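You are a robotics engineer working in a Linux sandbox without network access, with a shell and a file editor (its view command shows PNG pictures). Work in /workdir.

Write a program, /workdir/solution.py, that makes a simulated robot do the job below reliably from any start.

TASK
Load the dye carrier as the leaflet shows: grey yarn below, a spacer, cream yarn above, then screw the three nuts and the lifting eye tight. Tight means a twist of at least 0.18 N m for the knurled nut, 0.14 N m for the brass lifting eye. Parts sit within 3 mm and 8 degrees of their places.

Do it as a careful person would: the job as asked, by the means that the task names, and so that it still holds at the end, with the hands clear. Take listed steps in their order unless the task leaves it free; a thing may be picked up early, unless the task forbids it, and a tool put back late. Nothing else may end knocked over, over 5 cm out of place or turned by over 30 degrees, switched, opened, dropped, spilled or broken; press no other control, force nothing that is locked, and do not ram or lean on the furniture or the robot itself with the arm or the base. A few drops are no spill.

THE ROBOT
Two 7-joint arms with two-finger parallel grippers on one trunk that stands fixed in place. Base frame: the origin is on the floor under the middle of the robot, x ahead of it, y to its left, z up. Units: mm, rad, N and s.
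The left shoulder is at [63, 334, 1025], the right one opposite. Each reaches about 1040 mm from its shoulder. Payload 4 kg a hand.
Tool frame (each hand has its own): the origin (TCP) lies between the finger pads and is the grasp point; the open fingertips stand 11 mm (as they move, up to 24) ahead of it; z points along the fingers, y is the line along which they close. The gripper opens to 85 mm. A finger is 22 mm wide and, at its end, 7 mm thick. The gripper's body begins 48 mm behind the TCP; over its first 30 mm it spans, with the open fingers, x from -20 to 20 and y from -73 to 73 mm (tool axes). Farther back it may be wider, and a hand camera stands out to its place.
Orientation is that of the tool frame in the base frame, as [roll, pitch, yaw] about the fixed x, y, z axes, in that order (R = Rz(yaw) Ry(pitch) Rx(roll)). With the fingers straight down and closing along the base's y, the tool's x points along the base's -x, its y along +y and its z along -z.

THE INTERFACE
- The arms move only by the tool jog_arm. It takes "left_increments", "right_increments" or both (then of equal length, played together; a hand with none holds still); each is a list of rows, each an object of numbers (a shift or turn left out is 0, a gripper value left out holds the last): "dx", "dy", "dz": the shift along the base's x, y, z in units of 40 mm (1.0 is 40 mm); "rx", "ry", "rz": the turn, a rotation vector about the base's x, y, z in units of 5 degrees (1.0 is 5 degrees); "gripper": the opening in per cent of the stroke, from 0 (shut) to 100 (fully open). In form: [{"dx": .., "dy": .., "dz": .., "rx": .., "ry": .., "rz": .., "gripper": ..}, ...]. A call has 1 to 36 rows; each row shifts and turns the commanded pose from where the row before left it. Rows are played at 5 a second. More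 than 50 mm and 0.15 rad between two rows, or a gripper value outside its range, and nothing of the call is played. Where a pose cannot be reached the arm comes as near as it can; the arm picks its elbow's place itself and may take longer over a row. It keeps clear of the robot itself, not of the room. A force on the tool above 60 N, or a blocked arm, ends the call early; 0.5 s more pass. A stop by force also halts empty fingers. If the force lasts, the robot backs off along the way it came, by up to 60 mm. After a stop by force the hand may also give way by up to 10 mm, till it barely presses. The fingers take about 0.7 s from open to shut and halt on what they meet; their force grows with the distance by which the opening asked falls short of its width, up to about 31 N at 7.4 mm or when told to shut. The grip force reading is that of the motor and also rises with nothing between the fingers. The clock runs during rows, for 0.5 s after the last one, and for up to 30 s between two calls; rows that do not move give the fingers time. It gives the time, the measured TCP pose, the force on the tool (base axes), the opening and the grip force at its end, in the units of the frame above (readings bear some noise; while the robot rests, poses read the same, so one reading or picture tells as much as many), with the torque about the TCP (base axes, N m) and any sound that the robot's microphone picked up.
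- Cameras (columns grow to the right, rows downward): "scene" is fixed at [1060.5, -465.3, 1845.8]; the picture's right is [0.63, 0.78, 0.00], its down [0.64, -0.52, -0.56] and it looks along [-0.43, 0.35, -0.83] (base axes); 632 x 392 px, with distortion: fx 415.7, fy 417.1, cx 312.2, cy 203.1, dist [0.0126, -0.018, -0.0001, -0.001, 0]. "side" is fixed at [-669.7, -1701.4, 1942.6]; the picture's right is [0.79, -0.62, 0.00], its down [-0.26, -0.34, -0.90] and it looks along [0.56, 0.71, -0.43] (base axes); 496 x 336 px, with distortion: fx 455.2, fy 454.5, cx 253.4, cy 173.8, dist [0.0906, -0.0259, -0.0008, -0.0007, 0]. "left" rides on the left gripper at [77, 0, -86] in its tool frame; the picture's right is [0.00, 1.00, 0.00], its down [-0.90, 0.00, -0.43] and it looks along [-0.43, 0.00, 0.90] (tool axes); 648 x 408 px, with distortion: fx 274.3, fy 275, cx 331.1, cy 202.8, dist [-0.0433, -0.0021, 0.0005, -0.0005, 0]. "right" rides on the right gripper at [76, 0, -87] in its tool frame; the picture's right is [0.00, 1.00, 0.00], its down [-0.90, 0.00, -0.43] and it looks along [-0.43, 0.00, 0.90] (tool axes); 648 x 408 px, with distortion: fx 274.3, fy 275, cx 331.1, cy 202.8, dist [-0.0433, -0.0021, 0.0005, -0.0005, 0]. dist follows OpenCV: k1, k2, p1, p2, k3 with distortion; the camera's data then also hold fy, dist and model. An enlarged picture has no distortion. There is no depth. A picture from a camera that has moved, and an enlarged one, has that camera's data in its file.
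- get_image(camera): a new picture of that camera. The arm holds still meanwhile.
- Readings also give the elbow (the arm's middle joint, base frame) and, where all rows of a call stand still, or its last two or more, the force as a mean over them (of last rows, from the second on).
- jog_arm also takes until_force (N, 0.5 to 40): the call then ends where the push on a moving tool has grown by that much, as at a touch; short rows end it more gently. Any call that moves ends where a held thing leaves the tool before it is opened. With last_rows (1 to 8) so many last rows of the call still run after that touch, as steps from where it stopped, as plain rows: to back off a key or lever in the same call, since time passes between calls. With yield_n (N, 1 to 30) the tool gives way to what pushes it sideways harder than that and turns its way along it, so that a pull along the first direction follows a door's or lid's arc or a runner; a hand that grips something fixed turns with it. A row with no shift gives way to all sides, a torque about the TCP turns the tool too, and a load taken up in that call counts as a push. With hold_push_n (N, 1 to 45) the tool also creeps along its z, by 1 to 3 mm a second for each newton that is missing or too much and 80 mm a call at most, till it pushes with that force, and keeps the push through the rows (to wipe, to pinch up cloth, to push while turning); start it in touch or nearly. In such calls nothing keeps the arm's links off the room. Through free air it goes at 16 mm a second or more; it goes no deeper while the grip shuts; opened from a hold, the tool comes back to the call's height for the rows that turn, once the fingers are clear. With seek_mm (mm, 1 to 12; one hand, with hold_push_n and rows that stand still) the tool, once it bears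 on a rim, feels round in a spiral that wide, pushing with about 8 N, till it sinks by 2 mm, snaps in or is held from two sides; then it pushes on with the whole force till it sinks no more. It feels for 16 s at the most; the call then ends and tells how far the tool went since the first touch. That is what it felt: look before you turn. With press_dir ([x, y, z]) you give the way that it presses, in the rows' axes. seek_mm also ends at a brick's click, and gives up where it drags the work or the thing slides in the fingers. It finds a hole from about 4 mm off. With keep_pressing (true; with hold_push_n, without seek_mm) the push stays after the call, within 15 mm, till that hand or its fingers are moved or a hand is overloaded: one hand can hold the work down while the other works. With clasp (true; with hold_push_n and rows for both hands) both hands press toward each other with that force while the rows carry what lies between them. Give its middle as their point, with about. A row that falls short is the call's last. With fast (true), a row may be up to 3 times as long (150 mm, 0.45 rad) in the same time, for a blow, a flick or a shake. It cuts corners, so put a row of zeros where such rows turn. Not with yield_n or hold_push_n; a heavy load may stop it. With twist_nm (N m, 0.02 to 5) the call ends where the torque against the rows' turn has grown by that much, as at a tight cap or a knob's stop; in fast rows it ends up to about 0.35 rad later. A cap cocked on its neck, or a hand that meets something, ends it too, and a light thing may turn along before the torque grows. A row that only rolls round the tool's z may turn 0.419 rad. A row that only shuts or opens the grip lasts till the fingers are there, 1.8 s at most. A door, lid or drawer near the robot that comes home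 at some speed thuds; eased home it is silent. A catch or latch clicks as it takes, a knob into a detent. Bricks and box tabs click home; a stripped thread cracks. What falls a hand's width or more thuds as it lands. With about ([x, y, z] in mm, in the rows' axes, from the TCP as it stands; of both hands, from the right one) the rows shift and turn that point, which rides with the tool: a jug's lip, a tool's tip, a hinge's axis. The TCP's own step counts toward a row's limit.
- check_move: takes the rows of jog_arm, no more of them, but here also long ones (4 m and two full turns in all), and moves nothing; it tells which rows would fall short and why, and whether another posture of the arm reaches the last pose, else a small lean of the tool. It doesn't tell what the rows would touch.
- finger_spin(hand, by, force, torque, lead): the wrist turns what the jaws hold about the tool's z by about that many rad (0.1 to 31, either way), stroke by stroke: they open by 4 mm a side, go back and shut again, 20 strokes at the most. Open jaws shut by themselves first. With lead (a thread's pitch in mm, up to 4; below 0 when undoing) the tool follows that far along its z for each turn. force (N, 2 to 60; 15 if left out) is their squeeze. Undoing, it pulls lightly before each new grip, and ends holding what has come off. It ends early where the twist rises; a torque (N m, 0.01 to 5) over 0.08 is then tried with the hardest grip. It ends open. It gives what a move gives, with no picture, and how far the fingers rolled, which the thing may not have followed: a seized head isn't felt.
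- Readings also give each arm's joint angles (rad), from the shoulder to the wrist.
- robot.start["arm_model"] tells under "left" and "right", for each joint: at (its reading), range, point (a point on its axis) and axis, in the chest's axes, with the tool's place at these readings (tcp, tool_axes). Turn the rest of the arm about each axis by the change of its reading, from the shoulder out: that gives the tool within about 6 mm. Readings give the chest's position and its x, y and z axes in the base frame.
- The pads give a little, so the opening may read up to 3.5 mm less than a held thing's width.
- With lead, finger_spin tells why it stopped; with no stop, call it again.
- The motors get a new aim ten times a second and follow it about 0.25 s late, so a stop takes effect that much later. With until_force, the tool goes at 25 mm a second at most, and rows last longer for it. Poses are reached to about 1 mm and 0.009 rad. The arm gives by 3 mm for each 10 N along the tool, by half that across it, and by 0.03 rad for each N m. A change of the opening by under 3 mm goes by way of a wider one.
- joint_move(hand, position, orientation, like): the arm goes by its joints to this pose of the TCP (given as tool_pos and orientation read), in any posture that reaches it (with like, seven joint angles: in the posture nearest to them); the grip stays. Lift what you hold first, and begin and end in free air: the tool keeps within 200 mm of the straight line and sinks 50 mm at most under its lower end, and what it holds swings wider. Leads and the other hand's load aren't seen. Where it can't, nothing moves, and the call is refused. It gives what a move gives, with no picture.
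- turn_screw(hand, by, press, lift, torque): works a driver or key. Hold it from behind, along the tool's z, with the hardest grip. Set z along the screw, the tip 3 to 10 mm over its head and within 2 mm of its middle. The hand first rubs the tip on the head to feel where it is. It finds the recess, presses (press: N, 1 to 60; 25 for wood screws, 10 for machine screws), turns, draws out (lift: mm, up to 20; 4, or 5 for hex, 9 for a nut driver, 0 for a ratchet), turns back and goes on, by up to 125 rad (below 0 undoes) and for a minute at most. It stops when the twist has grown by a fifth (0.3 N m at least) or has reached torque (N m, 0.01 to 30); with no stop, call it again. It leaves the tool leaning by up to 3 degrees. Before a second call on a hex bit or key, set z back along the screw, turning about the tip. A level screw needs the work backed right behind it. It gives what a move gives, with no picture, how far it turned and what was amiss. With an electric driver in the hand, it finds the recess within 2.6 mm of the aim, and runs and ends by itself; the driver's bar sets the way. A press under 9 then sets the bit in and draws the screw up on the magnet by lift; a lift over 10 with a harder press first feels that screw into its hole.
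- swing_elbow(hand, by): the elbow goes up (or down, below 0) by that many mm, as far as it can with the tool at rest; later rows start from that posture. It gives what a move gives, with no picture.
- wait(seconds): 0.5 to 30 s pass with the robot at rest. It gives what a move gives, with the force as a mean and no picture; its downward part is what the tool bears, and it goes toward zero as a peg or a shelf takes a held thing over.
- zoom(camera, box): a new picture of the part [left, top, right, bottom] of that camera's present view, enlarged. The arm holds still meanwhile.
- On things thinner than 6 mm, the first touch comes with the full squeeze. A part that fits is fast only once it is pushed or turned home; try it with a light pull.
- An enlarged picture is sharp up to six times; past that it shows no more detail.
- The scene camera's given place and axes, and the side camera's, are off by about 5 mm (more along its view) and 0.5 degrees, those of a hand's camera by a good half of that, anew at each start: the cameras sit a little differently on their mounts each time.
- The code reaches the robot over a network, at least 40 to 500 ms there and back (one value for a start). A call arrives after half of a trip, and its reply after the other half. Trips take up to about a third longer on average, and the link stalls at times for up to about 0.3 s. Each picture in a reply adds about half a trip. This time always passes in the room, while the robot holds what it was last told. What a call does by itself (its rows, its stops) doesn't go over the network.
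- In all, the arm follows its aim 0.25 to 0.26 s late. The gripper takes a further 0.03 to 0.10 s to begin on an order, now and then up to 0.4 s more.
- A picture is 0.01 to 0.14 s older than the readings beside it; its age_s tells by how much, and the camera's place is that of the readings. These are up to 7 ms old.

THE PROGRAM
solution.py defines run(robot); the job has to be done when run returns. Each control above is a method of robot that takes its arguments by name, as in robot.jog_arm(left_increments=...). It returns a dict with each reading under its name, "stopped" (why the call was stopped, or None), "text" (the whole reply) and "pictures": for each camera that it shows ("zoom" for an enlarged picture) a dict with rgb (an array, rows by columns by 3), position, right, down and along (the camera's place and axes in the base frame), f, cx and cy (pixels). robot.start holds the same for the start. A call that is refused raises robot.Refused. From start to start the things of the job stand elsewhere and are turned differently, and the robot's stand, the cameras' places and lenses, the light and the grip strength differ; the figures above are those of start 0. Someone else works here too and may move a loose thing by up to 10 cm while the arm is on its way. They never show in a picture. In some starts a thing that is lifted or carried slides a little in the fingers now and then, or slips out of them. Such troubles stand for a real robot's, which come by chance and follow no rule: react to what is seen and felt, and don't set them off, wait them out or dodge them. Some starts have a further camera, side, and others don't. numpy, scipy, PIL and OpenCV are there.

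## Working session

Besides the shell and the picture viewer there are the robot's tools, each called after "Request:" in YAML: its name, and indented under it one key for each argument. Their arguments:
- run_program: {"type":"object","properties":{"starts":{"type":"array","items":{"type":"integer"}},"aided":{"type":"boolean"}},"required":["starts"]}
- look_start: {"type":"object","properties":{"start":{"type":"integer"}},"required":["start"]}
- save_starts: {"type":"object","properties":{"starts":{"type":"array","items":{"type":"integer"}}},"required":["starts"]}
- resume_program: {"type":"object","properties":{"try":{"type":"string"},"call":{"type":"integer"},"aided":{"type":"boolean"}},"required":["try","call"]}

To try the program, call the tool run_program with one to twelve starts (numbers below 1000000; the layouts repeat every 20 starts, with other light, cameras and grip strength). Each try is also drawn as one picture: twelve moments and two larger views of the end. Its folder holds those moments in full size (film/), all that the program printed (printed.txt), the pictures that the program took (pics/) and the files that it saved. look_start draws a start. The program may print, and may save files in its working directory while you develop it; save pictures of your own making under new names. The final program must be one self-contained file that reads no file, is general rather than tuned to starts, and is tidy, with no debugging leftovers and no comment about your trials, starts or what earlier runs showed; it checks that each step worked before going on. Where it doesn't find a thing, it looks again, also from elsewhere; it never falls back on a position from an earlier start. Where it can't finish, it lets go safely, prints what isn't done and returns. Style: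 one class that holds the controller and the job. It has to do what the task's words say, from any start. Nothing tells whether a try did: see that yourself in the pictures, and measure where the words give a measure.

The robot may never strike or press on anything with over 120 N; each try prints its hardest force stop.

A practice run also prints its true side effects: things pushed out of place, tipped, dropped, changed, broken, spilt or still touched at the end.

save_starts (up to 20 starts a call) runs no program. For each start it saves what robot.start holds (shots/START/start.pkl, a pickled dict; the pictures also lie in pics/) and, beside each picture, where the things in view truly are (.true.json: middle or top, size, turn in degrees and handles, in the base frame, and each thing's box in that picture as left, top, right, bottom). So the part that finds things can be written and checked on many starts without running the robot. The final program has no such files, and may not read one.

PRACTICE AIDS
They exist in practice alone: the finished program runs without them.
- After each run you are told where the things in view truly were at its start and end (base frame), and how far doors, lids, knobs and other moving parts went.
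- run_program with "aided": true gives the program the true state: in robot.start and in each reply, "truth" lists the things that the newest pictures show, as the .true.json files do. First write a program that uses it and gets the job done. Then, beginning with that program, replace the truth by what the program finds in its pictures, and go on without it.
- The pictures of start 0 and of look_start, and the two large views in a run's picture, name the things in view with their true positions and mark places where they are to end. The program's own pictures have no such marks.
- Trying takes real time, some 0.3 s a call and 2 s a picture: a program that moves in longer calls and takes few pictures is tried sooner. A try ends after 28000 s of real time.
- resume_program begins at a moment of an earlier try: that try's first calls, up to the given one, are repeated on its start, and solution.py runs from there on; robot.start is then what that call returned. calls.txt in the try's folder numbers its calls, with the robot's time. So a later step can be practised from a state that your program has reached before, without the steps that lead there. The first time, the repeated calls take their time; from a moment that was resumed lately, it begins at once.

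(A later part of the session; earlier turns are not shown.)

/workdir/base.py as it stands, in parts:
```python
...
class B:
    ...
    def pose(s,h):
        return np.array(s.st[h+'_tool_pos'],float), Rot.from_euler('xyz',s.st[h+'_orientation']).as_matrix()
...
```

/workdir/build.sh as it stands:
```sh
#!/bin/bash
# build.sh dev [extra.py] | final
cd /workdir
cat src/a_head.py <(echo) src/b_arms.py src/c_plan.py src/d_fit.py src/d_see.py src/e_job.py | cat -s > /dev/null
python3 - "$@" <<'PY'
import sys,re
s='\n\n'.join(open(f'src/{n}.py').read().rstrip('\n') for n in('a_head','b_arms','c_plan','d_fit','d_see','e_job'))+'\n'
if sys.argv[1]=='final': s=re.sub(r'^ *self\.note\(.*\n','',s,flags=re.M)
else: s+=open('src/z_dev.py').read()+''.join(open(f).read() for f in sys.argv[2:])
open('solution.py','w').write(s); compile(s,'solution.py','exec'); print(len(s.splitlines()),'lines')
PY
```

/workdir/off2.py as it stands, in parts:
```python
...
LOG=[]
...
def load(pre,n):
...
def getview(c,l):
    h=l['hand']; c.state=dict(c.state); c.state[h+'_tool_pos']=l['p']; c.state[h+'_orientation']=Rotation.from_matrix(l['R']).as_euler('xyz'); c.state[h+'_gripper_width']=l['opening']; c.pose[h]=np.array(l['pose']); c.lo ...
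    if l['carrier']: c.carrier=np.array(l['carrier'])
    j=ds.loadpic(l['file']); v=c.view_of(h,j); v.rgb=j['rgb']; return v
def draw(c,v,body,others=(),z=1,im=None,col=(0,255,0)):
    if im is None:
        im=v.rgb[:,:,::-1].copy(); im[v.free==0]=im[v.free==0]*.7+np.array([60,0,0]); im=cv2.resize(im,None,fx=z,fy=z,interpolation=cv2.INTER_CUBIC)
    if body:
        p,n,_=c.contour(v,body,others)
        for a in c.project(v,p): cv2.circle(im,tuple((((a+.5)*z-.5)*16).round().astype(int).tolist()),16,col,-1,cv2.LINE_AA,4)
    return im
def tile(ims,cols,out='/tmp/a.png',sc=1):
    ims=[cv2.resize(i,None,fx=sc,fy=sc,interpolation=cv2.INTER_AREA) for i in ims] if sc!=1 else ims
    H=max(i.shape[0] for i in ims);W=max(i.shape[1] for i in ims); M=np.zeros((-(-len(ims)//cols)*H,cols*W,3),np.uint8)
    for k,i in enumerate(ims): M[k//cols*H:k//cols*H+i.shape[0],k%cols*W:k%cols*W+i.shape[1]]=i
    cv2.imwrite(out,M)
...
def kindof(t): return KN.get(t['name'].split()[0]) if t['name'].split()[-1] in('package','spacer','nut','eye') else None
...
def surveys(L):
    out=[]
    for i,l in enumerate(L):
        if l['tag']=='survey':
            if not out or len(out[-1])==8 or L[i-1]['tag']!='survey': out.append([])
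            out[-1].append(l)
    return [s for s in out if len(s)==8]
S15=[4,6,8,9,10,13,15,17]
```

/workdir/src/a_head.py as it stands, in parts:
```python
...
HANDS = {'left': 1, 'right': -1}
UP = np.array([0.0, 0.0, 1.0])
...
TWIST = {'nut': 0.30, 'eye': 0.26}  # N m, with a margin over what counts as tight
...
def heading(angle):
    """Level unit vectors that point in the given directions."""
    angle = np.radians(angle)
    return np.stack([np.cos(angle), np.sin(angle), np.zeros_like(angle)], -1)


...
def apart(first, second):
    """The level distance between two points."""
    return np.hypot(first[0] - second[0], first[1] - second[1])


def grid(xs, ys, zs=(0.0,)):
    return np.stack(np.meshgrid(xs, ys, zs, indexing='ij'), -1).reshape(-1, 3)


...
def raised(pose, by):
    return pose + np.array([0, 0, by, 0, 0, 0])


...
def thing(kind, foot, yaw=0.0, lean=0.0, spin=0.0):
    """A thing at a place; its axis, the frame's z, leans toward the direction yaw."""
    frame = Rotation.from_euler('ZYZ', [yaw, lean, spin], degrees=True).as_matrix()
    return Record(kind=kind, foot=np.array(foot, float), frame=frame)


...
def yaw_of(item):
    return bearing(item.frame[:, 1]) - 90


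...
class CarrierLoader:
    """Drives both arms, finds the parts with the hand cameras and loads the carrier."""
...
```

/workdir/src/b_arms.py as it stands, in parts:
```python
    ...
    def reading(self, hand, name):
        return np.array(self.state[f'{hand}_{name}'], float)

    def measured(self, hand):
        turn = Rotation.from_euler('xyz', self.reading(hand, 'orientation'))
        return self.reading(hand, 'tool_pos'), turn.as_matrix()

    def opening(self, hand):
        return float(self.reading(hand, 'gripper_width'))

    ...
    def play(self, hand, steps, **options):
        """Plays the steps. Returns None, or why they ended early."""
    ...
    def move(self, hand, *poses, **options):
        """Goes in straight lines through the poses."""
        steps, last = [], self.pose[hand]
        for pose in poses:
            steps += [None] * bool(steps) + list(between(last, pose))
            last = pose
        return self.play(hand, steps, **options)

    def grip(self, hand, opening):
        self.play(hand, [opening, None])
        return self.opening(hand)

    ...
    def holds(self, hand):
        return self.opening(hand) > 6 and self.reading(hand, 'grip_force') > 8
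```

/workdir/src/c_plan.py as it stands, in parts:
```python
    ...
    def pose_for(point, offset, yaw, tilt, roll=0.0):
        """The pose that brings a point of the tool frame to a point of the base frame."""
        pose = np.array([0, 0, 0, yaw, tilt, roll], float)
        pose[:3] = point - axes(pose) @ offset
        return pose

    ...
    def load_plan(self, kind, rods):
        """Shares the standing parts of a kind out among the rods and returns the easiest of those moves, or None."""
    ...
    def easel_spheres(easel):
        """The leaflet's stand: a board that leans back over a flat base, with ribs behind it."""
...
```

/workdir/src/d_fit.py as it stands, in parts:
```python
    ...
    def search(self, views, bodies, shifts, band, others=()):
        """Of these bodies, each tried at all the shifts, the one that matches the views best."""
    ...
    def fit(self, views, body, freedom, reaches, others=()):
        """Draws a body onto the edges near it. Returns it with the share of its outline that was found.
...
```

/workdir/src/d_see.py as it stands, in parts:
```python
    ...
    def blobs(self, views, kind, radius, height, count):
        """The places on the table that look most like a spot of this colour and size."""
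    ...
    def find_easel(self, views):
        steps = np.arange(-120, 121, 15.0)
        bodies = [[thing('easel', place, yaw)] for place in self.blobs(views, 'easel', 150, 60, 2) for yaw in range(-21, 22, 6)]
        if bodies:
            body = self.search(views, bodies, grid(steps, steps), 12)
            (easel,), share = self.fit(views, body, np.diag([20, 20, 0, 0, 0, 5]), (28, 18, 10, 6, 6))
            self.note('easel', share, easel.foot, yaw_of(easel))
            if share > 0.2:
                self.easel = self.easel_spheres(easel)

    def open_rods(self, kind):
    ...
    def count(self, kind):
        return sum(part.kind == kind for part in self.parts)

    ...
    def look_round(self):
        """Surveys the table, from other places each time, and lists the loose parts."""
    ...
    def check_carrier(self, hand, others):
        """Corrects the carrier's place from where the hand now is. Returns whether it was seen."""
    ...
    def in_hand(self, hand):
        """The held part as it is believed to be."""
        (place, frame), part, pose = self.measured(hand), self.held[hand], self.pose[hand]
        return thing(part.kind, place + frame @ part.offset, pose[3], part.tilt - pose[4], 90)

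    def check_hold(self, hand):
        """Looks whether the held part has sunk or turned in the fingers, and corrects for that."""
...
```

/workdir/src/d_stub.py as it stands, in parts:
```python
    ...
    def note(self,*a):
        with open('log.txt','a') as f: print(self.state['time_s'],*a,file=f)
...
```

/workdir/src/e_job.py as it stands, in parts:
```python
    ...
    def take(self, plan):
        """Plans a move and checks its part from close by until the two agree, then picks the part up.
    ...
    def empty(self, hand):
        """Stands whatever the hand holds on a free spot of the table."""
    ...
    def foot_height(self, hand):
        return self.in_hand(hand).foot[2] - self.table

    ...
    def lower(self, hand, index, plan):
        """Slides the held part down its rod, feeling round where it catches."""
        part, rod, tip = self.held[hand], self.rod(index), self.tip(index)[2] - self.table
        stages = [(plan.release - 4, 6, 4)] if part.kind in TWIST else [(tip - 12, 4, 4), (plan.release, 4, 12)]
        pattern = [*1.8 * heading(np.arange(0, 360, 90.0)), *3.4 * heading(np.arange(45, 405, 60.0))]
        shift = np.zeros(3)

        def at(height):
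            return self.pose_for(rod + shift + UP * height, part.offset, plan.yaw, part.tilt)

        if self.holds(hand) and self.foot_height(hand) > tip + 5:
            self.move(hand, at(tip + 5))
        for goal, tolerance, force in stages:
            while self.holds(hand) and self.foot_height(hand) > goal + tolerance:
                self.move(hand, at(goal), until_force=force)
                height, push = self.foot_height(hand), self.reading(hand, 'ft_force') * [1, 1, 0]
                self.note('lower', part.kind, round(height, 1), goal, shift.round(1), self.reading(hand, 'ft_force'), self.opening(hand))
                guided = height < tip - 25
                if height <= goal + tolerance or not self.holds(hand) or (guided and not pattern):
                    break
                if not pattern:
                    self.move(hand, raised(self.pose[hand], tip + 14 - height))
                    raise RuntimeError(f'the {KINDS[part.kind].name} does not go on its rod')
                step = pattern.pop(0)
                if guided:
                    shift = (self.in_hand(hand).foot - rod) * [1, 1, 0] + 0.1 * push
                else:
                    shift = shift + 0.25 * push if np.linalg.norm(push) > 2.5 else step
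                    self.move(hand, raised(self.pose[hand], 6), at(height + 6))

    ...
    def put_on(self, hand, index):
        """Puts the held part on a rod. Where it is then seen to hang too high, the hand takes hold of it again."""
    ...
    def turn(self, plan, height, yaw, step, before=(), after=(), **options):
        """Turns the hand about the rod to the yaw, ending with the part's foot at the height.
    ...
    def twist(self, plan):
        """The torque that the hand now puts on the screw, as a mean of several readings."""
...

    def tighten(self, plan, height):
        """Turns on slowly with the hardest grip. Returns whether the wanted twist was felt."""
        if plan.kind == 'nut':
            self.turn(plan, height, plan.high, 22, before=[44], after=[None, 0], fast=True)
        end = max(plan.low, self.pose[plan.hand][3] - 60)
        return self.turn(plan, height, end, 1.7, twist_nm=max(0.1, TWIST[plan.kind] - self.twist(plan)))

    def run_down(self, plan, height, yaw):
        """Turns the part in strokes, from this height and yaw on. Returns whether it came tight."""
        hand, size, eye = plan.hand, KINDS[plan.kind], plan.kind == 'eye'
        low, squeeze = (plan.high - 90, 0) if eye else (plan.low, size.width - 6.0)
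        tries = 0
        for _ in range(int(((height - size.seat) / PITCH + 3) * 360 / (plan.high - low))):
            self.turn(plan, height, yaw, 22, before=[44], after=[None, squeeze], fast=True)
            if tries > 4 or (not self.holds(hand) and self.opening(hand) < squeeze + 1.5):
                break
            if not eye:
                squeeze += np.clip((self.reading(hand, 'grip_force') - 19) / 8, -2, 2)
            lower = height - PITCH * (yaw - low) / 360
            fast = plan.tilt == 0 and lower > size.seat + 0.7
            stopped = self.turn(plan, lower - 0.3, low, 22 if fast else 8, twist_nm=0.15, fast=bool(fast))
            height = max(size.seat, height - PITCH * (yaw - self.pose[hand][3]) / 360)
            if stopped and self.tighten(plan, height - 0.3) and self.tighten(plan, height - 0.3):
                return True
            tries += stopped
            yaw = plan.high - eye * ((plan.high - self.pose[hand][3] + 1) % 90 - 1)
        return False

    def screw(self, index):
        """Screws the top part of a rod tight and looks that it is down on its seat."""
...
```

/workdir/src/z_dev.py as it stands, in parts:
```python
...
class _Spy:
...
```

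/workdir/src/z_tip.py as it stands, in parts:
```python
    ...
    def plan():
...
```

```bash
cd /workdir; for s in 20 25 28; do echo == $s; grep -B22 -A1 SETBACK runs/016_start$s/log.txt | grep -v " turn \| twist " | sed 's/array//; s/  */ /g' | cut -c1-150; done; python3 - <<'E'
import json
last=None
for l in open('runs/016_start25/pics.jsonl'):
    j=json.loads(l)
    for t in j['truth']:
        if t['name']=='leaflet' and t['centre']!=last: print(j['t'],j['tag'],j['hand'],t['centre'],[round(x) for x in j['pose']]); last=t['centre']
E
```

```text
== 20
122.1 seen_on grey 1 0.31 [-0.29 -0.22 0.23] 0.0
122.1 move ('grey', 'right', 2, ([699., 96., 900., 34., 29., 0.]))
136.2 sight grey 0.69 [706.24 101.3 874. ] [-0.78 -0.01 0. ] 1.0 0.0
144.6 picked 50.9 0.0
150.1 hold 0.46 0.71 -0.41 0.24
150.1 carrier 0.46 [ 660.71 -169.19] -0.07
153.4 lower grey 132.1 133.0 [0. 0. 0.] [ 0.4 -0.4 -0.5] 50.9
158.2 lower grey 31.7 32.0 [0. 0. 0.] [-0.8 -0.1 -0.8] 50.9
160.9 carrier 0.48 [ 660.76 -169.33] -0.16
160.9 seen_on grey 2 0.44 [-0.03 -0.02 -1.47] 0.0
160.9 move ('grey', 'right', 0, ([598., 13., 903., 32., 8., 0.]))
167.3 sight grey 0.58 [599.4 14.18 874. ] [-0.99 0.02 0. ] 1.0 0.0
174.3 picked 50.6 0.0
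179.3 hold 0.28 2.6 0.15 -0.11
179.3 carrier 0.43 [ 661.03 -168.99] -0.08
182.6 lower grey 132.8 133.0 [0. 0. 0.] [-0.5 -0.7 -0.4] 50.6
186.3 lower grey 57.8 60.0 [0. 0. 0.] [-1.5 1.8 0.8] 50.6
188.9 carrier 0.38 [ 660.69 -169.1 ] 0.01
188.9 seen_on grey 0 0.22 [-0.11 0.21 1.42] 0.0
188.9 move ('spacer', 'left', 1, ([527., 101., 878., -26., 22., 0.]))
201.5 sight spacer 0.68 [532.13 98.55 856. ] [ 1.61 -0.86 0. ] 1.0 0.0
210.6 picked 53.8 0.0
211.9 SETBACK the spacer did not come up with the hand
244.8 find_carrier 0.48 [ 660.85 -168.62 850. ] 0.4
--
1033.3 screwed True
1035.9 carrier 0.4 [ 660.77 -168.5 ] -0.16
1035.9 seen_on nut 0 0.48 [ 0.09 -0.29 0.82] 0.0
1035.9 move ('eye', 'right', 3, ([ 499., -137., 880., -46., 8., 0.]))
1043.2 sight eye 0.46 [ 501.13 -138.41 875. ] [ 1.2 -0.04 0. ] 1.0 42.03
1051.5 picked 26.1 0.0
1056.3 hold 0.38 2.11 1.23 -0.22
1056.3 carrier 0.44 [ 660.7 -168.88] -0.3
1059.5 lower eye 177.7 170.0 [0. 0. 0.] [-0.4 -0.2 0.5] 26.1
1062.2 lower eye 177.3 170.0 [1.8 0. 0. ] [-1.4 -0.8 0. ] 26.1
1065.0 lower eye 177.7 170.0 [0. 1.8 0. ] [0.3 1. 0.5] 26.1
1067.8 lower eye 177.8 170.0 [-1.8 0. 0. ] [ 0.1 0.1 -0.4] 26.1
1071.0 lower eye 177.1 170.0 [-0. -1.8 0. ] [ 0.8 0.4 -0.5] 26.1
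1073.8 lower eye 177.6 170.0 [2.4 2.4 0. ] [ 0.6 -0.9 0.1] 26.1
1076.6 lower eye 177.6 170.0 [-0.9 3.3 0. ] [-0.7 -0.4 0. ] 26.1
1079.4 lower eye 177.6 170.0 [-3.3 0.9 0. ] [-0.5 -0.1 0.7] 26.1
1082.2 lower eye 177.8 170.0 [-2.4 -2.4 0. ] [ 0.3 -1.1 0.5] 26.1
1085.1 lower eye 177.7 170.0 [ 0.9 -3.3 0. ] [-0.1 0.5 0.7] 26.1
1087.8 lower eye 177.3 170.0 [ 3.3 -0.9 0. ] [-0.5 0.9 1. ] 26.1
1088.8 SETBACK the lifting eye does not go on its rod
1088.8 down 8.0 [ 499. -139. 880. 24. 8. 0.]
== 25
585.4 screwed True
588.1 carrier 0.44 [609.85 -19.03] 0.07
588.1 seen_on nut 2 0.54 [-0. 0.15 0.59] 0.0
588.1 move ('nut', 'left', 1, ([526., 144., 880., -22., 0., 0.]))
601.7 sight nut 0.65 [525.07 143.63 859. ] [-0.61 -0.25 0. ] 1.0 0.0
609.8 picked 27.9 0.0
613.6 hold 0.52 -0.51 0.14 -0.01
613.6 carrier 0.39 [610.58 -19.04] 0.02
617.3 lower nut 144.7 135.4 [0. 0. 0.] [-0.3 -0.6 -0.3] 27.9
620.3 lower nut 143.7 135.4 [1.8 0. 0. ] [-0.5 -0.8 -0.9] 27.9
623.1 lower nut 144.7 135.4 [0. 1.8 0. ] [ 0.4 -0.8 0.7] 27.9
626.2 lower nut 143.8 135.4 [-1.8 0. 0. ] [ 0.2 -0.5 -1. ] 27.9
629.2 lower nut 144.5 135.4 [-0. -1.8 0. ] [ 0.1 1.1 -0.7] 27.9
632.1 lower nut 144.3 135.4 [2.4 2.4 0. ] [-0.2 -0.2 -0.4] 27.9
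635.2 lower nut 144.5 135.4 [-0.9 3.3 0. ] [1.1 0.4 0.7] 27.9
638.2 lower nut 144.3 135.4 [-3.3 0.9 0. ] [ 0. 0.4 -0.3] 27.9
641.2 lower nut 144.1 135.4 [-2.4 -2.4 0. ] [-1.3 0.1 0.1] 27.9
644.1 lower nut 143.7 135.4 [ 0.9 -3.3 0. ] [-0.9 -0.2 0. ] 27.9
647.1 lower nut 143.6 135.4 [ 3.3 -0.9 0. ] [-0.4 1.2 0.7] 27.7
648.1 SETBACK the nut does not go on its rod
648.1 down 0.0 [448. 84. 881. -32. 0. 0.]
== 28
181.6 seen_on grey 0 0.38 [ 0.53 -0.38 0.27] 0.0
181.6 move ('spacer', 'right', 0, ([441., 18., 875., 42., 0., 0.]))
188.5 sight spacer 0.6 [441.35 16.79 856. ] [ 0.47 -0.74 0. ] 1.0 0.0
195.0 picked 37.4 0.0
200.7 hold 0.48 1.18 0.48 -0.07
200.7 carrier 0.43 [ 560.92 -120.11] -0.03
203.2 lower spacer 133.1 133.0 [0. 0. 0.] [ 0.3 -0.3 0.1] 37.4
205.9 lower spacer 80.1 80.0 [0. 0. 0.] [-1.8 1.1 -0.3] 37.4
208.2 carrier 0.43 [ 560.32 -120.28] 0.28
208.2 seen_on spacer 0 0.57 [0.54 0.29 1.09] 0.0
208.2 move ('spacer', 'left', 1, ([661., 82., 875., -22., 0., 0.]))
220.4 sight spacer 0.58 [661.81 81.01 856. ] [ 0.74 -0.5 0. ] 1.0 0.0
226.7 picked 37.3 0.0
230.1 hold 0.54 1.87 -0.05 -0.0
230.1 carrier 0.43 [ 560.51 -120.68] 0.3
232.6 lower spacer 133.9 133.0 [0. 0. 0.] [-0.1 -0.5 0.7] 37.3
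235.4 lower spacer 79.0 80.0 [0. 0. 0.] [ 1.8 -1.6 -0.7] 37.3
237.6 carrier 0.41 [ 560.64 -120.57] 0.32
237.6 seen_on spacer 1 0.61 [-0.07 -0.38 -1.16] 0.0
237.6 move ('spacer', 'right', 2, ([677., 7., 877., 29., 8., 0.]))
249.7 sight spacer 0.61 [677.5 7.71 856. ] [-0.87 -0.44 0. ] 1.0 0.0
258.1 picked 54.4 0.0
259.1 SETBACK the spacer did not come up with the hand
290.3 find_carrier 0.44 [ 561.31 -119.92 850. ] 0.38
19.5 survey left [559.0, 569.0, 983.0] [440, 300, 1190, 0, 24, 0]
172.2 sight left [552.0, 574.0, 983.0] [488, 268, 968, -8, 15, 0]
```

```bash
cd /workdir; head -30 runs/016_start25/calls.txt | cut -c1-200; sed -n 1,45p runs/016_start25/log.txt | grep -v found | sed 's/array//; s/  */ /g' | cut -c1-150; python3 - <<'E'
import json,numpy as np
for s,t0,t1 in((20,1050,1060),(25,605,615),(20,200,250),(28,249,295)):
  for l in open(f'runs/016_start{s}/pics.jsonl'):
    j=json.loads(l)
    if t0<j['t']<t1:
        print(s,j['t'],j['tag'],np.round(j['p'],1),j['held'],[(t['name'].split()[1],t['centre'],t['tilt']) for t in j['truth'] if (t['centre'][2]>1000 or 'spacer' in t['name'] and t['centre'][2]<900 and t1-t0>20)])
E
```

```text
1 0.9 s jog_arm
2 8.0 s joint_move
3 9.3 s jog_arm
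4 16.6 s joint_move
5 17.8 s jog_arm
6 19.5 s jog_arm
7 19.8 s get_image
8 22.4 s jog_arm
9 22.8 s get_image
10 25.2 s jog_arm
11 25.5 s get_image
12 28.1 s jog_arm
13 28.4 s get_image
14 31.4 s jog_arm
15 33.3 s joint_move
16 34.5 s jog_arm
17 36.0 s jog_arm
18 36.3 s get_image
19 38.9 s jog_arm
20 39.2 s get_image
21 42.6 s jog_arm
22 43.0 s get_image
23 45.5 s jog_arm
24 45.9 s get_image
25 52.4 s jog_arm
26 52.7 s zoom
27 56.4 s jog_arm
28 56.7 s zoom
29 59.5 s jog_arm
30 59.8 s zoom
45.5 find_carrier 0.37 [610.07 -16.42 850. ] -0.46
45.5 easel 0.26 [555.81 641.42 850. ] 2.71
89.1 calibrate right 4 0.49 [610.18 -19.28 850.91] -0.11 [ 0.2 -0.93 5.06 -0.23 0.41 0.33]
89.1 calibrate left 4 0.5 [610.75 -19.3 849.58] 0.05 [-0.15 -0.34 0.57 0.16 0.31 -0.14]
89.1 calibrate right 4 0.49 [610.44 -19.18 850. ] -0.14 [ 0.23 -1.32 5.58 -0.26 0.39 0.36]
89.1 calibrate left 4 0.49 [610.61 -19.17 850. ] 0.06 [-0.06 -0.18 0.18 0.15 0.3 -0.12]
89.1 move ('grey', 'left', 1, ([758., 351., 900., 2., 29., 0.]))
103.0 sight grey 0.69 [767.76 351.56 874. ] [-0.57 0.08 0. ] 1.0 0.0
111.2 picked 50.7 0.0
116.6 hold 0.31 -0.5 -1.19 0.71
116.6 carrier 0.49 [610.75 -19.05] 0.08
120.4 lower grey 135.0 133.0 [0. 0. 0.] [ 0.3 0.2 -0.4] 50.7
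125.6 lower grey 26.4 24.0 [0. 0. 0.] [ 4.2 -1.1 0.9] 50.7
129.0 carrier 0.48 [610.61 -19.12] 0.09
129.0 seen_on grey 1 0.5 [-0.41 0.28 0.35] 0.0
129.0 move ('grey', 'left', 2, ([678., 205., 900., -11., 29., 0.]))
135.7 sight grey 0.6 [687.03 202.43 874. ] [-1.02 -0.6 0. ] 1.0 0.0
144.1 picked 49.9 0.0
151.0 hold 0.36 4.61 -0.22 0.12
151.0 carrier 0.45 [610.84 -19.14] 0.05
153.3 hold 0.42 -0.29 -0.05 0.02
153.3 carrier 0.45 [610.54 -19.27] 0.06
158.1 lower grey 133.1 133.0 [0. 0. 0.] [-0.3 0.1 0. ] 49.9
163.1 lower grey 27.9 28.0 [0. 0. 0.] [ 0.4 -0.1 -0.8] 49.9
165.9 carrier 0.49 [610.55 -19.21] -0.19
165.9 seen_on grey 2 0.44 [-0.18 0.29 -1.07] 0.0
165.9 move ('grey', 'left', 0, ([488., 268., 902., -8., 15., 0.]))
172.2 sight grey 0.58 [492.53 266.49 874. ] [-0.52 -0.78 0. ] 1.0 0.0
180.4 picked 50.5 0.0
185.5 hold 0.26 0.41 0.25 -0.19
185.5 carrier 0.47 [611.23 -18.98] 0.39
189.1 lower grey 133.3 133.0 [0. 0. 0.] [-0.7 -0.3 -2.3] 50.5
192.7 lower grey 66.3 64.0 [0. 0. 0.] [ 3.9 -3.7 1.1] 50.5
195.8 carrier 0.38 [610.89 -19. ] -0.1
195.8 seen_on grey 0 0.28 [-0.23 0.02 1.61] 0.0
195.8 move ('spacer', 'left', 1, ([599., 207., 875., -13., 0., 0.]))
203.4 sight spacer 0.76 [599.88 206.33 856. ] [ 1.13 -0.39 0. ] 1.0 0.0
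211.2 picked 37.9 0.0
215.2 hold 0.46 -0.66 -0.23 0.02
215.2 carrier 0.43 [610.59 -19. ] 0.1
20 1056.3 check_hold [ 660.6 -167.7 1072.9] ['eye', [-3.0669710500490117, 0.0, 30.068752119474805], 8.0] [('lifting', [661.0, -168.0, 1067.0], 0)]
20 1056.3 check_carrier [ 660.6 -167.7 1072.9] ['eye', [-3.0669710500490117, 0.0, 30.068752119474805], 8.0] [('lifting', [661.0, -168.0, 1067.0], 0)]
25 613.6 check_hold [ 586.2   26.4 1038.5] ['nut', [0.13119108240499147, 0.0, 30.90066886417532], 0.0] [('nut', [586.0, 26.0, 1017.0], 0)]
25 613.6 check_carrier [ 586.2   26.4 1038.5] ['nut', [0.13119108240499147, 0.0, 30.90066886417532], 0.0] [('nut', [586.0, 26.0, 1017.0], 0)]
20 201.5 sight [525.6 100.9 941.6] None [('spacer', [769.0, -10.0, 856.0], 0), ('spacer', [601.0, 117.0, 856.0], 0), ('spacer', [531.0, 98.0, 856.0], 0)]
20 219.3 survey [ 405.7  301.5 1189.4] None [('spacer', [769.0, -10.0, 856.0], 0), ('spacer', [601.0, 117.0, 856.0], 0), ('spacer', [509.0, 30.0, 856.0], 0)]
20 222.0 survey [ 566.9  304.6 1192.1] None [('spacer', [769.0, -10.0, 856.0], 0), ('spacer', [601.0, 117.0, 856.0], 0), ('spacer', [509.0, 30.0, 856.0], 0)]
20 225.3 survey [ 562.4   33.2 1192.5] None [('spacer', [769.0, -10.0, 856.0], 0), ('spacer', [601.0, 117.0, 856.0], 0), ('spacer', [509.0, 30.0, 856.0], 0)]
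20 227.2 survey [ 400.4   33.3 1190.7] None [('spacer', [769.0, -10.0, 856.0], 0), ('spacer', [601.0, 117.0, 856.0], 0), ('spacer', [509.0, 30.0, 856.0], 0)]
20 235.8 survey [ 404.4 -397.1 1189.2] None [('spacer', [769.0, -10.0, 856.0], 0), ('spacer', [601.0, 117.0, 856.0], 0), ('spacer', [509.0, 30.0, 856.0], 0)]
20 238.6 survey [ 565.3 -400.8 1192.9] None [('spacer', [769.0, -10.0, 856.0], 0), ('spacer', [601.0, 117.0, 856.0], 0), ('spacer', [509.0, 30.0, 856.0], 0)]
20 242.1 survey [ 565.1  -96.5 1188.3] None [('spacer', [769.0, -10.0, 856.0], 0), ('spacer', [601.0, 117.0, 856.0], 0), ('spacer', [509.0, 30.0, 856.0], 0)]
20 244.8 survey [ 404.9  -96.3 1192.2] None [('spacer', [769.0, -10.0, 856.0], 0), ('spacer', [601.0, 117.0, 856.0], 0), ('spacer', [509.0, 30.0, 856.0], 0)]
28 249.7 sight [678.    7.4 940.3] None [('spacer', [678.0, 7.0, 856.0], 0)]
28 268.2 survey [ 414.   233.  1190.9] None [('spacer', [699.0, -65.0, 856.0], 0)]
28 270.5 survey [ 573.6  229.2 1191.6] None [('spacer', [699.0, -65.0, 856.0], 0)]
28 273.5 survey [ 575.3  -36.1 1188.7] None [('spacer', [699.0, -65.0, 856.0], 0)]
28 275.8 survey [ 415.9  -37.9 1191. ] None [('spacer', [699.0, -65.0, 856.0], 0)]
28 283.7 survey [ 414.5 -469.4 1187.3] None [('spacer', [699.0, -65.0, 856.0], 0)]
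28 285.4 survey [ 574.9 -467.5 1185.4] None [('spacer', [699.0, -65.0, 856.0], 0)]
28 288.6 survey [ 574.4 -170.5 1191.4] None [('spacer', [699.0, -65.0, 856.0], 0)]
28 290.3 survey [ 413.5 -168.6 1192.2] None [('spacer', [699.0, -65.0, 856.0], 0)]
```

```bash
cd /workdir; cat > t_err.py <<'E'
import re,glob,json,sys,numpy as np
from off2 import *
for d in sorted(glob.glob(f'runs/{sys.argv[1]}_*')):
    L=[json.loads(l) for l in open(d+'/pics.jsonl')]; log=open(d+'/log.txt').read().splitlines()
    car=[t['centre'] for l in L for t in l['truth'] if t['name']=='dye carrier'][0]
    ea=[t for l in L for t in l['truth'] if t['name']=='leaflet'][:1]
    e=[l for l in log if ' easel ' in l][0]; ev=[float(x) for x in re.findall(r'-?\d+\.?\d*',e)]
    s=f"{d[-2:]} easel {ev[1]} err {np.array(ev[2:4])-ea[0]['centre'][:2]} yaw {ev[5]-ea[0]['yaw']-90:.0f} |"
    rods=[np.array(car[:2])+50*heading(120.*k)[:2] for k in range(3)]+[np.array(car[:2])]
    last={}
    for l in L:
        if l['tag']=='check_hold' and l['held'][0] in('nut','eye'):
            foot=np.array(l['p'])+np.array(l['R'])@l['held'][1]; k=int(np.argmin([apart(foot,r) for r in rods])); last[l['t']]=(k,foot,l)
    for t,(k,foot,l) in last.items():
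        nxt=[x for x in log if float(x.split()[0])>t and (' lower ' in x or ' hold ' in x or 'seen_on' in x)]
        if ' hold ' in nxt[0]: continue
        n=0
        while ' lower ' in nxt[n]: n+=1
        tr=[q['centre'] for q in l['truth'] if kindof(q)==l['held'][0] and apart(q['centre'],rods[k])<12]
        cam=np.array(l['carrier'][:2])+(50*heading(l['carrier'][2]+120.*k)[:2] if k<3 else 0)
        f=lambda v:'%.1f,%.1f'%tuple(v[:2])
        s+=f" {l['hand'][0]}{l['held'][0][0]} cam {f(cam-rods[k])} foot {f(foot[:2]-rods[k])} n{n} |"
    print(s)
E
python3 t_err.py 016
```

```text
20 easel 0.53 err [1.7 2.9] yaw -0 | rn cam 0.9,1.0 foot 1.1,-0.8 n1 | rn cam 0.0,1.3 foot 1.1,-0.2 n1 | rn cam 0.3,1.1 foot -1.2,-0.3 n10 | re cam 0.8,1.5 foot 1.8,2.7 n11 | re cam 1.0,1.6 foot 2.4,-2.3 n1 |
21 easel 0.48 err [-0.36  2.18] yaw -0 | rn cam 0.4,0.2 foot -0.9,0.1 n1 | rn cam 0.4,0.9 foot -1.0,0.0 n1 | rn cam 0.2,0.5 foot 2.3,1.1 n1 | re cam 0.3,0.0 foot -0.6,-0.1 n1 |
22 easel 0.4 err [0.59 1.83] yaw -0 | rn cam -0.4,0.4 foot -0.5,-0.2 n1 | rn cam -1.0,0.6 foot -2.0,-0.1 n4 | rn cam -0.2,0.8 foot 1.1,1.1 n1 | le cam -1.1,0.4 foot -1.1,-0.6 n1 |
23 easel 0.44 err [-2.94  0.01] yaw 1 | rn cam 0.5,1.0 foot 1.0,0.3 n10 | rn cam 0.0,0.1 foot 0.3,-0.8 n1 | rn cam 0.1,1.3 foot 1.7,-0.7 n1 | re cam 0.0,0.7 foot -0.8,1.3 n1 |
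24 easel 0.53 err [-1.56  2.04] yaw -0 | rn cam 0.3,-0.4 foot 1.1,-0.3 n1 | rn cam 0.1,-0.4 foot 0.2,-0.1 n1 | rn cam -1.3,-0.7 foot -0.4,-1.1 n1 | re cam -0.5,-0.2 foot -0.4,0.9 n1 |
25 easel 0.26 err [-3.19 72.42] yaw -0 | rn cam 0.9,1.4 foot -3.4,1.2 n5 | ln cam -0.2,0.9 foot 1.3,3.1 n11 | ln cam 1.0,1.3 foot -0.1,0.4 n1 | rn cam 0.6,1.0 foot -0.4,3.0 n1 | re cam 0.4,1.0 foot 1.9,1.5 n1 |
26 easel 0.42 err [-0.27 -1.07] yaw -0 | rn cam 0.5,0.9 foot 0.9,0.3 n1 | ln cam -0.2,1.1 foot 0.5,1.0 n1 | rn cam 0.8,1.7 foot 0.0,1.9 n1 | re cam 0.5,1.4 foot 1.2,0.7 n1 |
27 easel 0.53 err [-1.75 -2.3 ] yaw -0 | rn cam -0.3,-0.6 foot 1.3,-0.8 n1 | rn cam 0.2,-0.9 foot -0.4,-2.0 n4 | rn cam -0.9,-1.3 foot -1.5,-3.3 n1 | re cam 0.4,-0.9 foot 0.5,-1.1 n1 |
28 easel 0.54 err [-1.54 -0.87] yaw 0 | rn cam 0.9,0.4 foot -2.7,-0.2 n1 | rn cam 1.0,0.3 foot -0.0,4.9 n1 | rn cam 0.5,0.2 foot 0.1,0.9 n1 | re cam 0.5,0.2 foot 3.1,0.5 n3 |
29 easel 0.4 err [-4.4   2.43] yaw -0 | rn cam -0.1,0.1 foot 0.5,-1.0 n1 | rn cam -1.3,-0.0 foot -1.5,0.5 n1 | rn cam -0.8,-0.2 foot -1.1,-0.4 n1 | re cam -0.7,-0.2 foot -0.7,0.7 n1 |
30 easel 0.53 err [-2.58  0.12] yaw -0 | rn cam -0.8,0.6 foot -0.1,0.5 n1 | rn cam -1.0,0.2 foot 0.2,-1.9 n1 | ln cam 0.1,0.8 foot 0.8,1.3 n1 | re cam -1.1,1.1 foot -0.3,0.5 n1 |
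31 easel 0.6 err [-3.26 -2.2 ] yaw 0 | rn cam 0.3,-0.9 foot -0.4,-0.6 n1 | rn cam -0.8,-1.2 foot 0.2,-0.5 n1 | rn cam -0.9,-0.4 foot -0.4,1.0 n1 | re cam -0.7,-0.8 foot -0.6,-2.0 n2 |
```

```bash
cd /workdir; cat > t_easel.py <<'E'
from off2 import *
c,L=load('016',25); S=surveys(L)[0]; V=[getview(c,l) for l in S]
for h in HANDS: c.mount[h]=np.zeros(6)
ims=[]
for v in V[:4]:
    im=draw(c,v,[thing('easel',[555.8,641.4,850],2.7)],col=(0,0,255)); ims.append(draw(c,v,[thing('easel',[559,569,850],3)],im=im))
tile(ims,2)
print(c.blobs(V,'easel',150,60,4))
for y in range(500,680,10): print(y,round(c.fit(V,[thing('easel',[559,y,850],3)],np.diag([20,0,0,0,0,5]),(10,6,6))[1],2),end='; ')
E
python3 t_easel.py
```

```text
[array([562., 696., 850.]), array([ 814., -288.,  850.]), array([958., 164., 850.]), array([598., -20., 850.])]
500 0.19; 510 0.19; 520 0.2; 530 0.18; 540 0.19; 550 0.2; 560 0.21; 570 0.41; 580 0.31; 590 0.24; 600 0.25; 610 0.26; 620 0.25; 630 0.24; 640 0.25; 650 0.25; 660 0.27; 670 0.28; 
```

View /tmp/a.png

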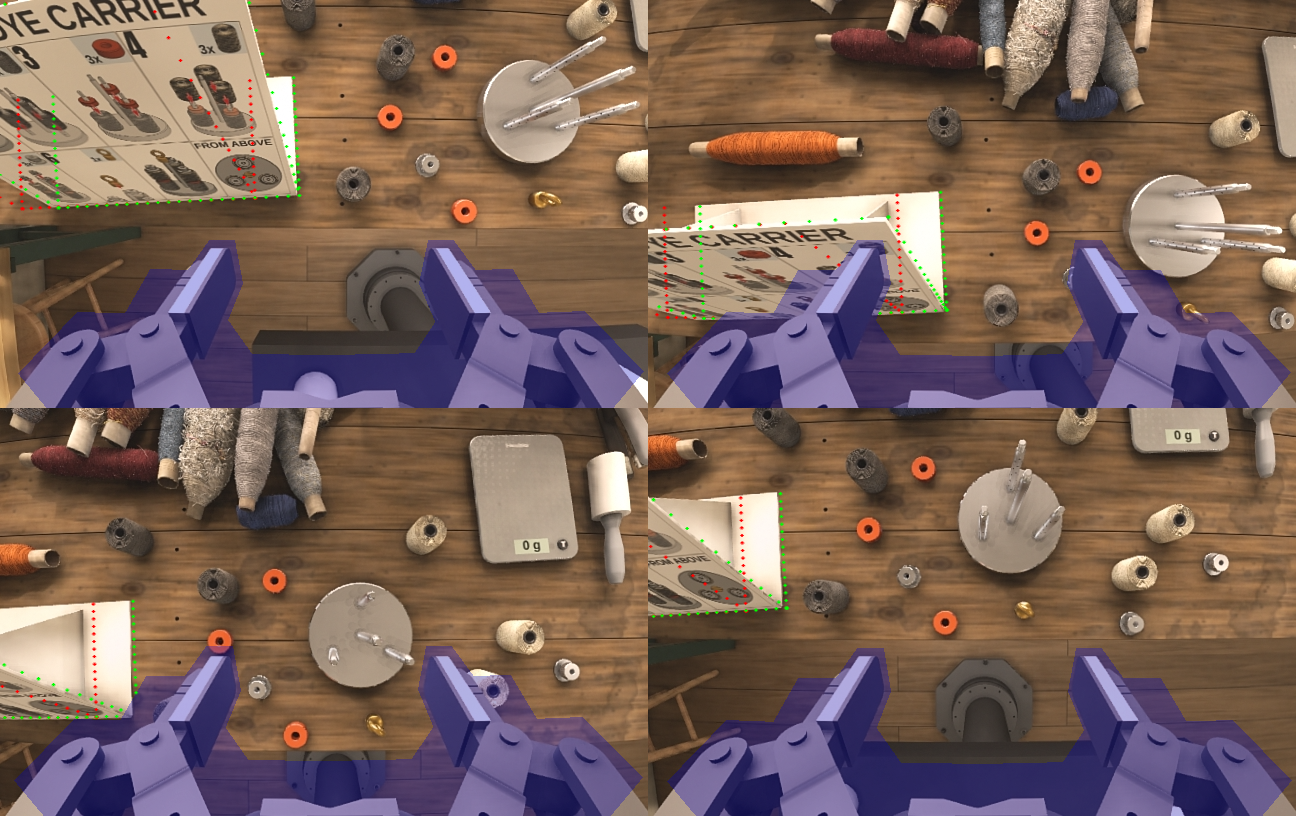

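```bash
cd /workdir; python3 - <<'E'
def sub(f,a,b):
    s=open(f).read(); assert s.count(a)==1,(f,a,s.count(a)); open(f,'w').write(s.replace(a,b))
sub('src/d_see.py',"""        steps = np.arange(-120, 121, 15.0)
        bodies = [[thing('easel', place, yaw)] for place in self.blobs(views, 'easel', 150, 60, 2) for yaw in range(-21, 22, 6)]
        if bodies:
            body = self.search(views, bodies, grid(steps, steps), 12)
            (easel,), share = self.fit(views, body, np.diag([20, 20, 0, 0, 0, 5]), (28, 18, 10, 6, 6))
            self.note('easel', share, easel.foot, yaw_of(easel))
            if share > 0.2:
                self.easel = self.easel_spheres(easel)
""","""        steps, freedom = np.arange(-240, 241, 15.0), np.diag([20, 20, 0, 0, 0, 5])
        bodies = [[thing('easel', place, yaw)] for place in self.blobs(views, 'easel', 150, 60, 2) for yaw in range(-21, 22, 6)]
        if bodies:
            body = self.search(views, bodies, grid(steps / 2, steps), 12)
            body, _ = self.fit(views, body, freedom, (28, 18, 10, 6))
            body = self.search(views, [body], np.arange(-150, 151, 3.0)[:, None] * body[0].frame[:, 1], 4)
            (easel,), share = self.fit(views, body, freedom, (10, 6, 6))
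            self.note('easel', share, easel.foot, yaw_of(easel))
            if share > 0.2:
                self.easel = self.easel_spheres(easel)
""")
E
cat > t_easel.py <<'E'
from off2 import *
for pre,ns in (('016',range(20,32)),('015',S15)):
  for n in ns:
    c,L=load(pre,n); out=[]
    for h in HANDS: c.mount[h]=np.zeros(6)
    for S in surveys(L)[:2]:
        V=[getview(c,l) for l in S]; t=[t for l in S for t in l['truth'] if t['name']=='leaflet'][0]; t0=time.time()
        c.find_easel(V); a=LOG[-1]; out.append(f"{a[1]:.2f} {a[2][:2]-t['centre'][:2]} {a[3]-t['yaw']-90:.0f} {time.time()-t0:.1f}s")
    print(n,*out,sep=' | ')
E
python3 t_easel.py
```

```text
20 | 0.53 [1.7 2.9] -0 2.4s | 0.54 [1.84 2.53] -0 2.1s
21 | 0.48 [-0.36  2.17] -0 1.9s
22 | 0.40 [0.65 1.85] -0 2.2s
23 | 0.44 [-2.95  0.01] 1 2.1s
24 | 0.53 [-1.56  2.03] -0 2.2s
25 | 0.38 [-0.77  1.7 ] -0 1.8s | 0.41 [-1.57  1.47] -0 2.0s
26 | 0.43 [-0.19 -1.17] -0 2.3s
27 | 0.53 [-1.75 -2.29] -0 2.1s
28 | 0.53 [-1.55 -0.85] 0 2.1s | 0.50 [-1.72 -0.6 ] 0 2.1s
29 | 0.40 [-4.4   2.45] -0 2.1s
30 | 0.53 [-2.58  0.11] -0 2.1s
31 | 0.60 [-3.26 -2.2 ] 0 2.1s
4 | 0.50 [4.69 2.18] -0 2.3s | 0.52 [4.02 1.96] -0 2.4s
6 | 0.40 [-0.46  0.63] -0 2.3s | 0.40 [-0.6   0.26] -0 2.2s
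8 | 0.47 [2.68 1.56] -0 2.2s | 0.46 [3.13 0.74] -1 2.2s
9 | 0.55 [-3.04 -2.85] -0 2.3s | 0.53 [-2.75 -2.93] -0 2.4s
10 | 0.44 [-1.83 -0.25] -1 2.2s | 0.42 [-1.74  0.52] -1 2.2s
13 | 0.50 [ 5.3  -6.18] -0 2.0s | 0.55 [ 5.77 -6.34] -0 1.3s
15 | 0.43 [-3.05 -3.99] -1 1.4s | 0.44 [-2.68 -3.51] -0 1.9s
17 | 0.49 [ 2.44 -1.31] -0 1.9s
```

```bash
cd /workdir; python3 - <<'E'
def sub(f,a,b):
    s=open(f).read(); assert s.count(a)==1,(f,a,s.count(a)); open(f,'w').write(s.replace(a,b))
f='src/e_job.py'
s=open(f).read(); a=s.index("    def tighten"); b=s.index("    def run_down")
s=s[:a]+'''    def tighten(self, plan, height):
        """Turns on by small steps with the hardest grip. Returns whether the part then bears the wanted twist."""
        hand = plan.hand
        self.grip(hand, 0)
        end = max(plan.low, self.pose[hand][3] - 50)
        while True:
            lack = TWIST[plan.kind] - self.twist(plan)
            if lack < 0 or self.pose[hand][3] < end:
                return lack < 0
            self.turn(plan, height, self.pose[hand][3] - np.clip(15 * lack, 1.5, 5), 2)

'''+s[b:]
open(f,'w').write(s)
sub(f,"if stopped and self.tighten(plan, height - 0.3) and self.tighten(plan, height - 0.3):","if stopped and self.tighten(plan, height - 0.3):")
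sub(f,"shift.round(1), self.reading(hand, 'ft_force')","shift.round(1), (self.in_hand(hand).foot - rod)[:2], self.reading(hand, 'ft_force')")
E
cat > src/z_exp.py <<'E'

_lower, _tighten = CarrierLoader.lower, CarrierLoader.tighten
def lower(self, hand, index, plan):
    part, rod, tip = self.held[hand], self.rod(index), self.tip(index)[2] - self.table
    if part.kind in TWIST and not getattr(part, 'tested', 0):
        part.tested = 1
        for r in 1.5, 2.5, 3.5:
            shift = r * heading(np.random.uniform(0, 360))
            at = lambda h: self.pose_for(rod + shift + UP * h, part.offset, plan.yaw, part.tilt)
            self.move(hand, at(tip + 5)); self.move(hand, at(plan.release - 4), until_force=4)
            self.note('EXP contact', part.kind, shift, self.in_hand(hand).foot - rod)
            if self.foot_height(hand) > plan.release + 2 and self.holds(hand):
                t = self.state['time_s']
                self.play(hand, [None] * 3, hold_push_n=5, seek_mm=4, press_dir=[0, 0, -1])
                self.note('EXP seek', round(self.state['time_s'] - t), self.in_hand(hand).foot - rod, self.reading(hand, 'ft_force'), self.opening(hand), self.state['stopped'], '|', self.state['text'][:330].replace('\n', ' '))
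                self.aim[hand] = self.measured(hand); self.pose[hand] = np.r_[self.aim[hand][0], self.pose[hand][3:]]
            self.move(hand, raised(self.pose[hand], tip + 14 - self.foot_height(hand)))
            self.note('EXP up', self.in_hand(hand).foot - rod)
            if not self.holds(hand): break
            self.check_hold(hand); self.check_carrier(hand, [self.in_hand(hand)])
    _lower(self, hand, index, plan)
def tighten(self, plan, height):
    ok = _tighten(self, plan, height)
    self.note('EXP tight', ok)
    if ok:
        hand = plan.hand
        def yaw():
            T = self.robot.get_image(camera=hand)['truth']
            self.note('EXP true', [(t['yaw'], t['centre']) for t in T if t.get('name', '').endswith(plan.kind) and t['centre'][2] > 950])
        yaw()
        for k in range(5):
            self.turn(plan, height, self.pose[hand][3] - 1.5, 2); self.twist(plan); yaw()
    return ok
CarrierLoader.lower, CarrierLoader.tighten = lower, tighten
def run(robot):
    spy = _Spy(robot); spy.job = job = CarrierLoader(spy)
    job.empty('left'); job.empty('right'); job.look_round()
    for kind, rod in ('grey', 2), ('spacer', 2), ('cream', 2), ('nut', 2), ('eye', 3):
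        for k in range(3):
            try:
                if kind not in job.loaded[rod]:
                    m = job.take(lambda: job.load_plan(kind, [rod])); job.put_on(m.hand, rod)
                if kind in TWIST: job.screw(rod)
                break
            except RuntimeError as e:
                print(e); job.empty('left'); job.empty('right'); job.look_round()
E
./build.sh dev src/z_exp.py
```

```text
1418 lines
```

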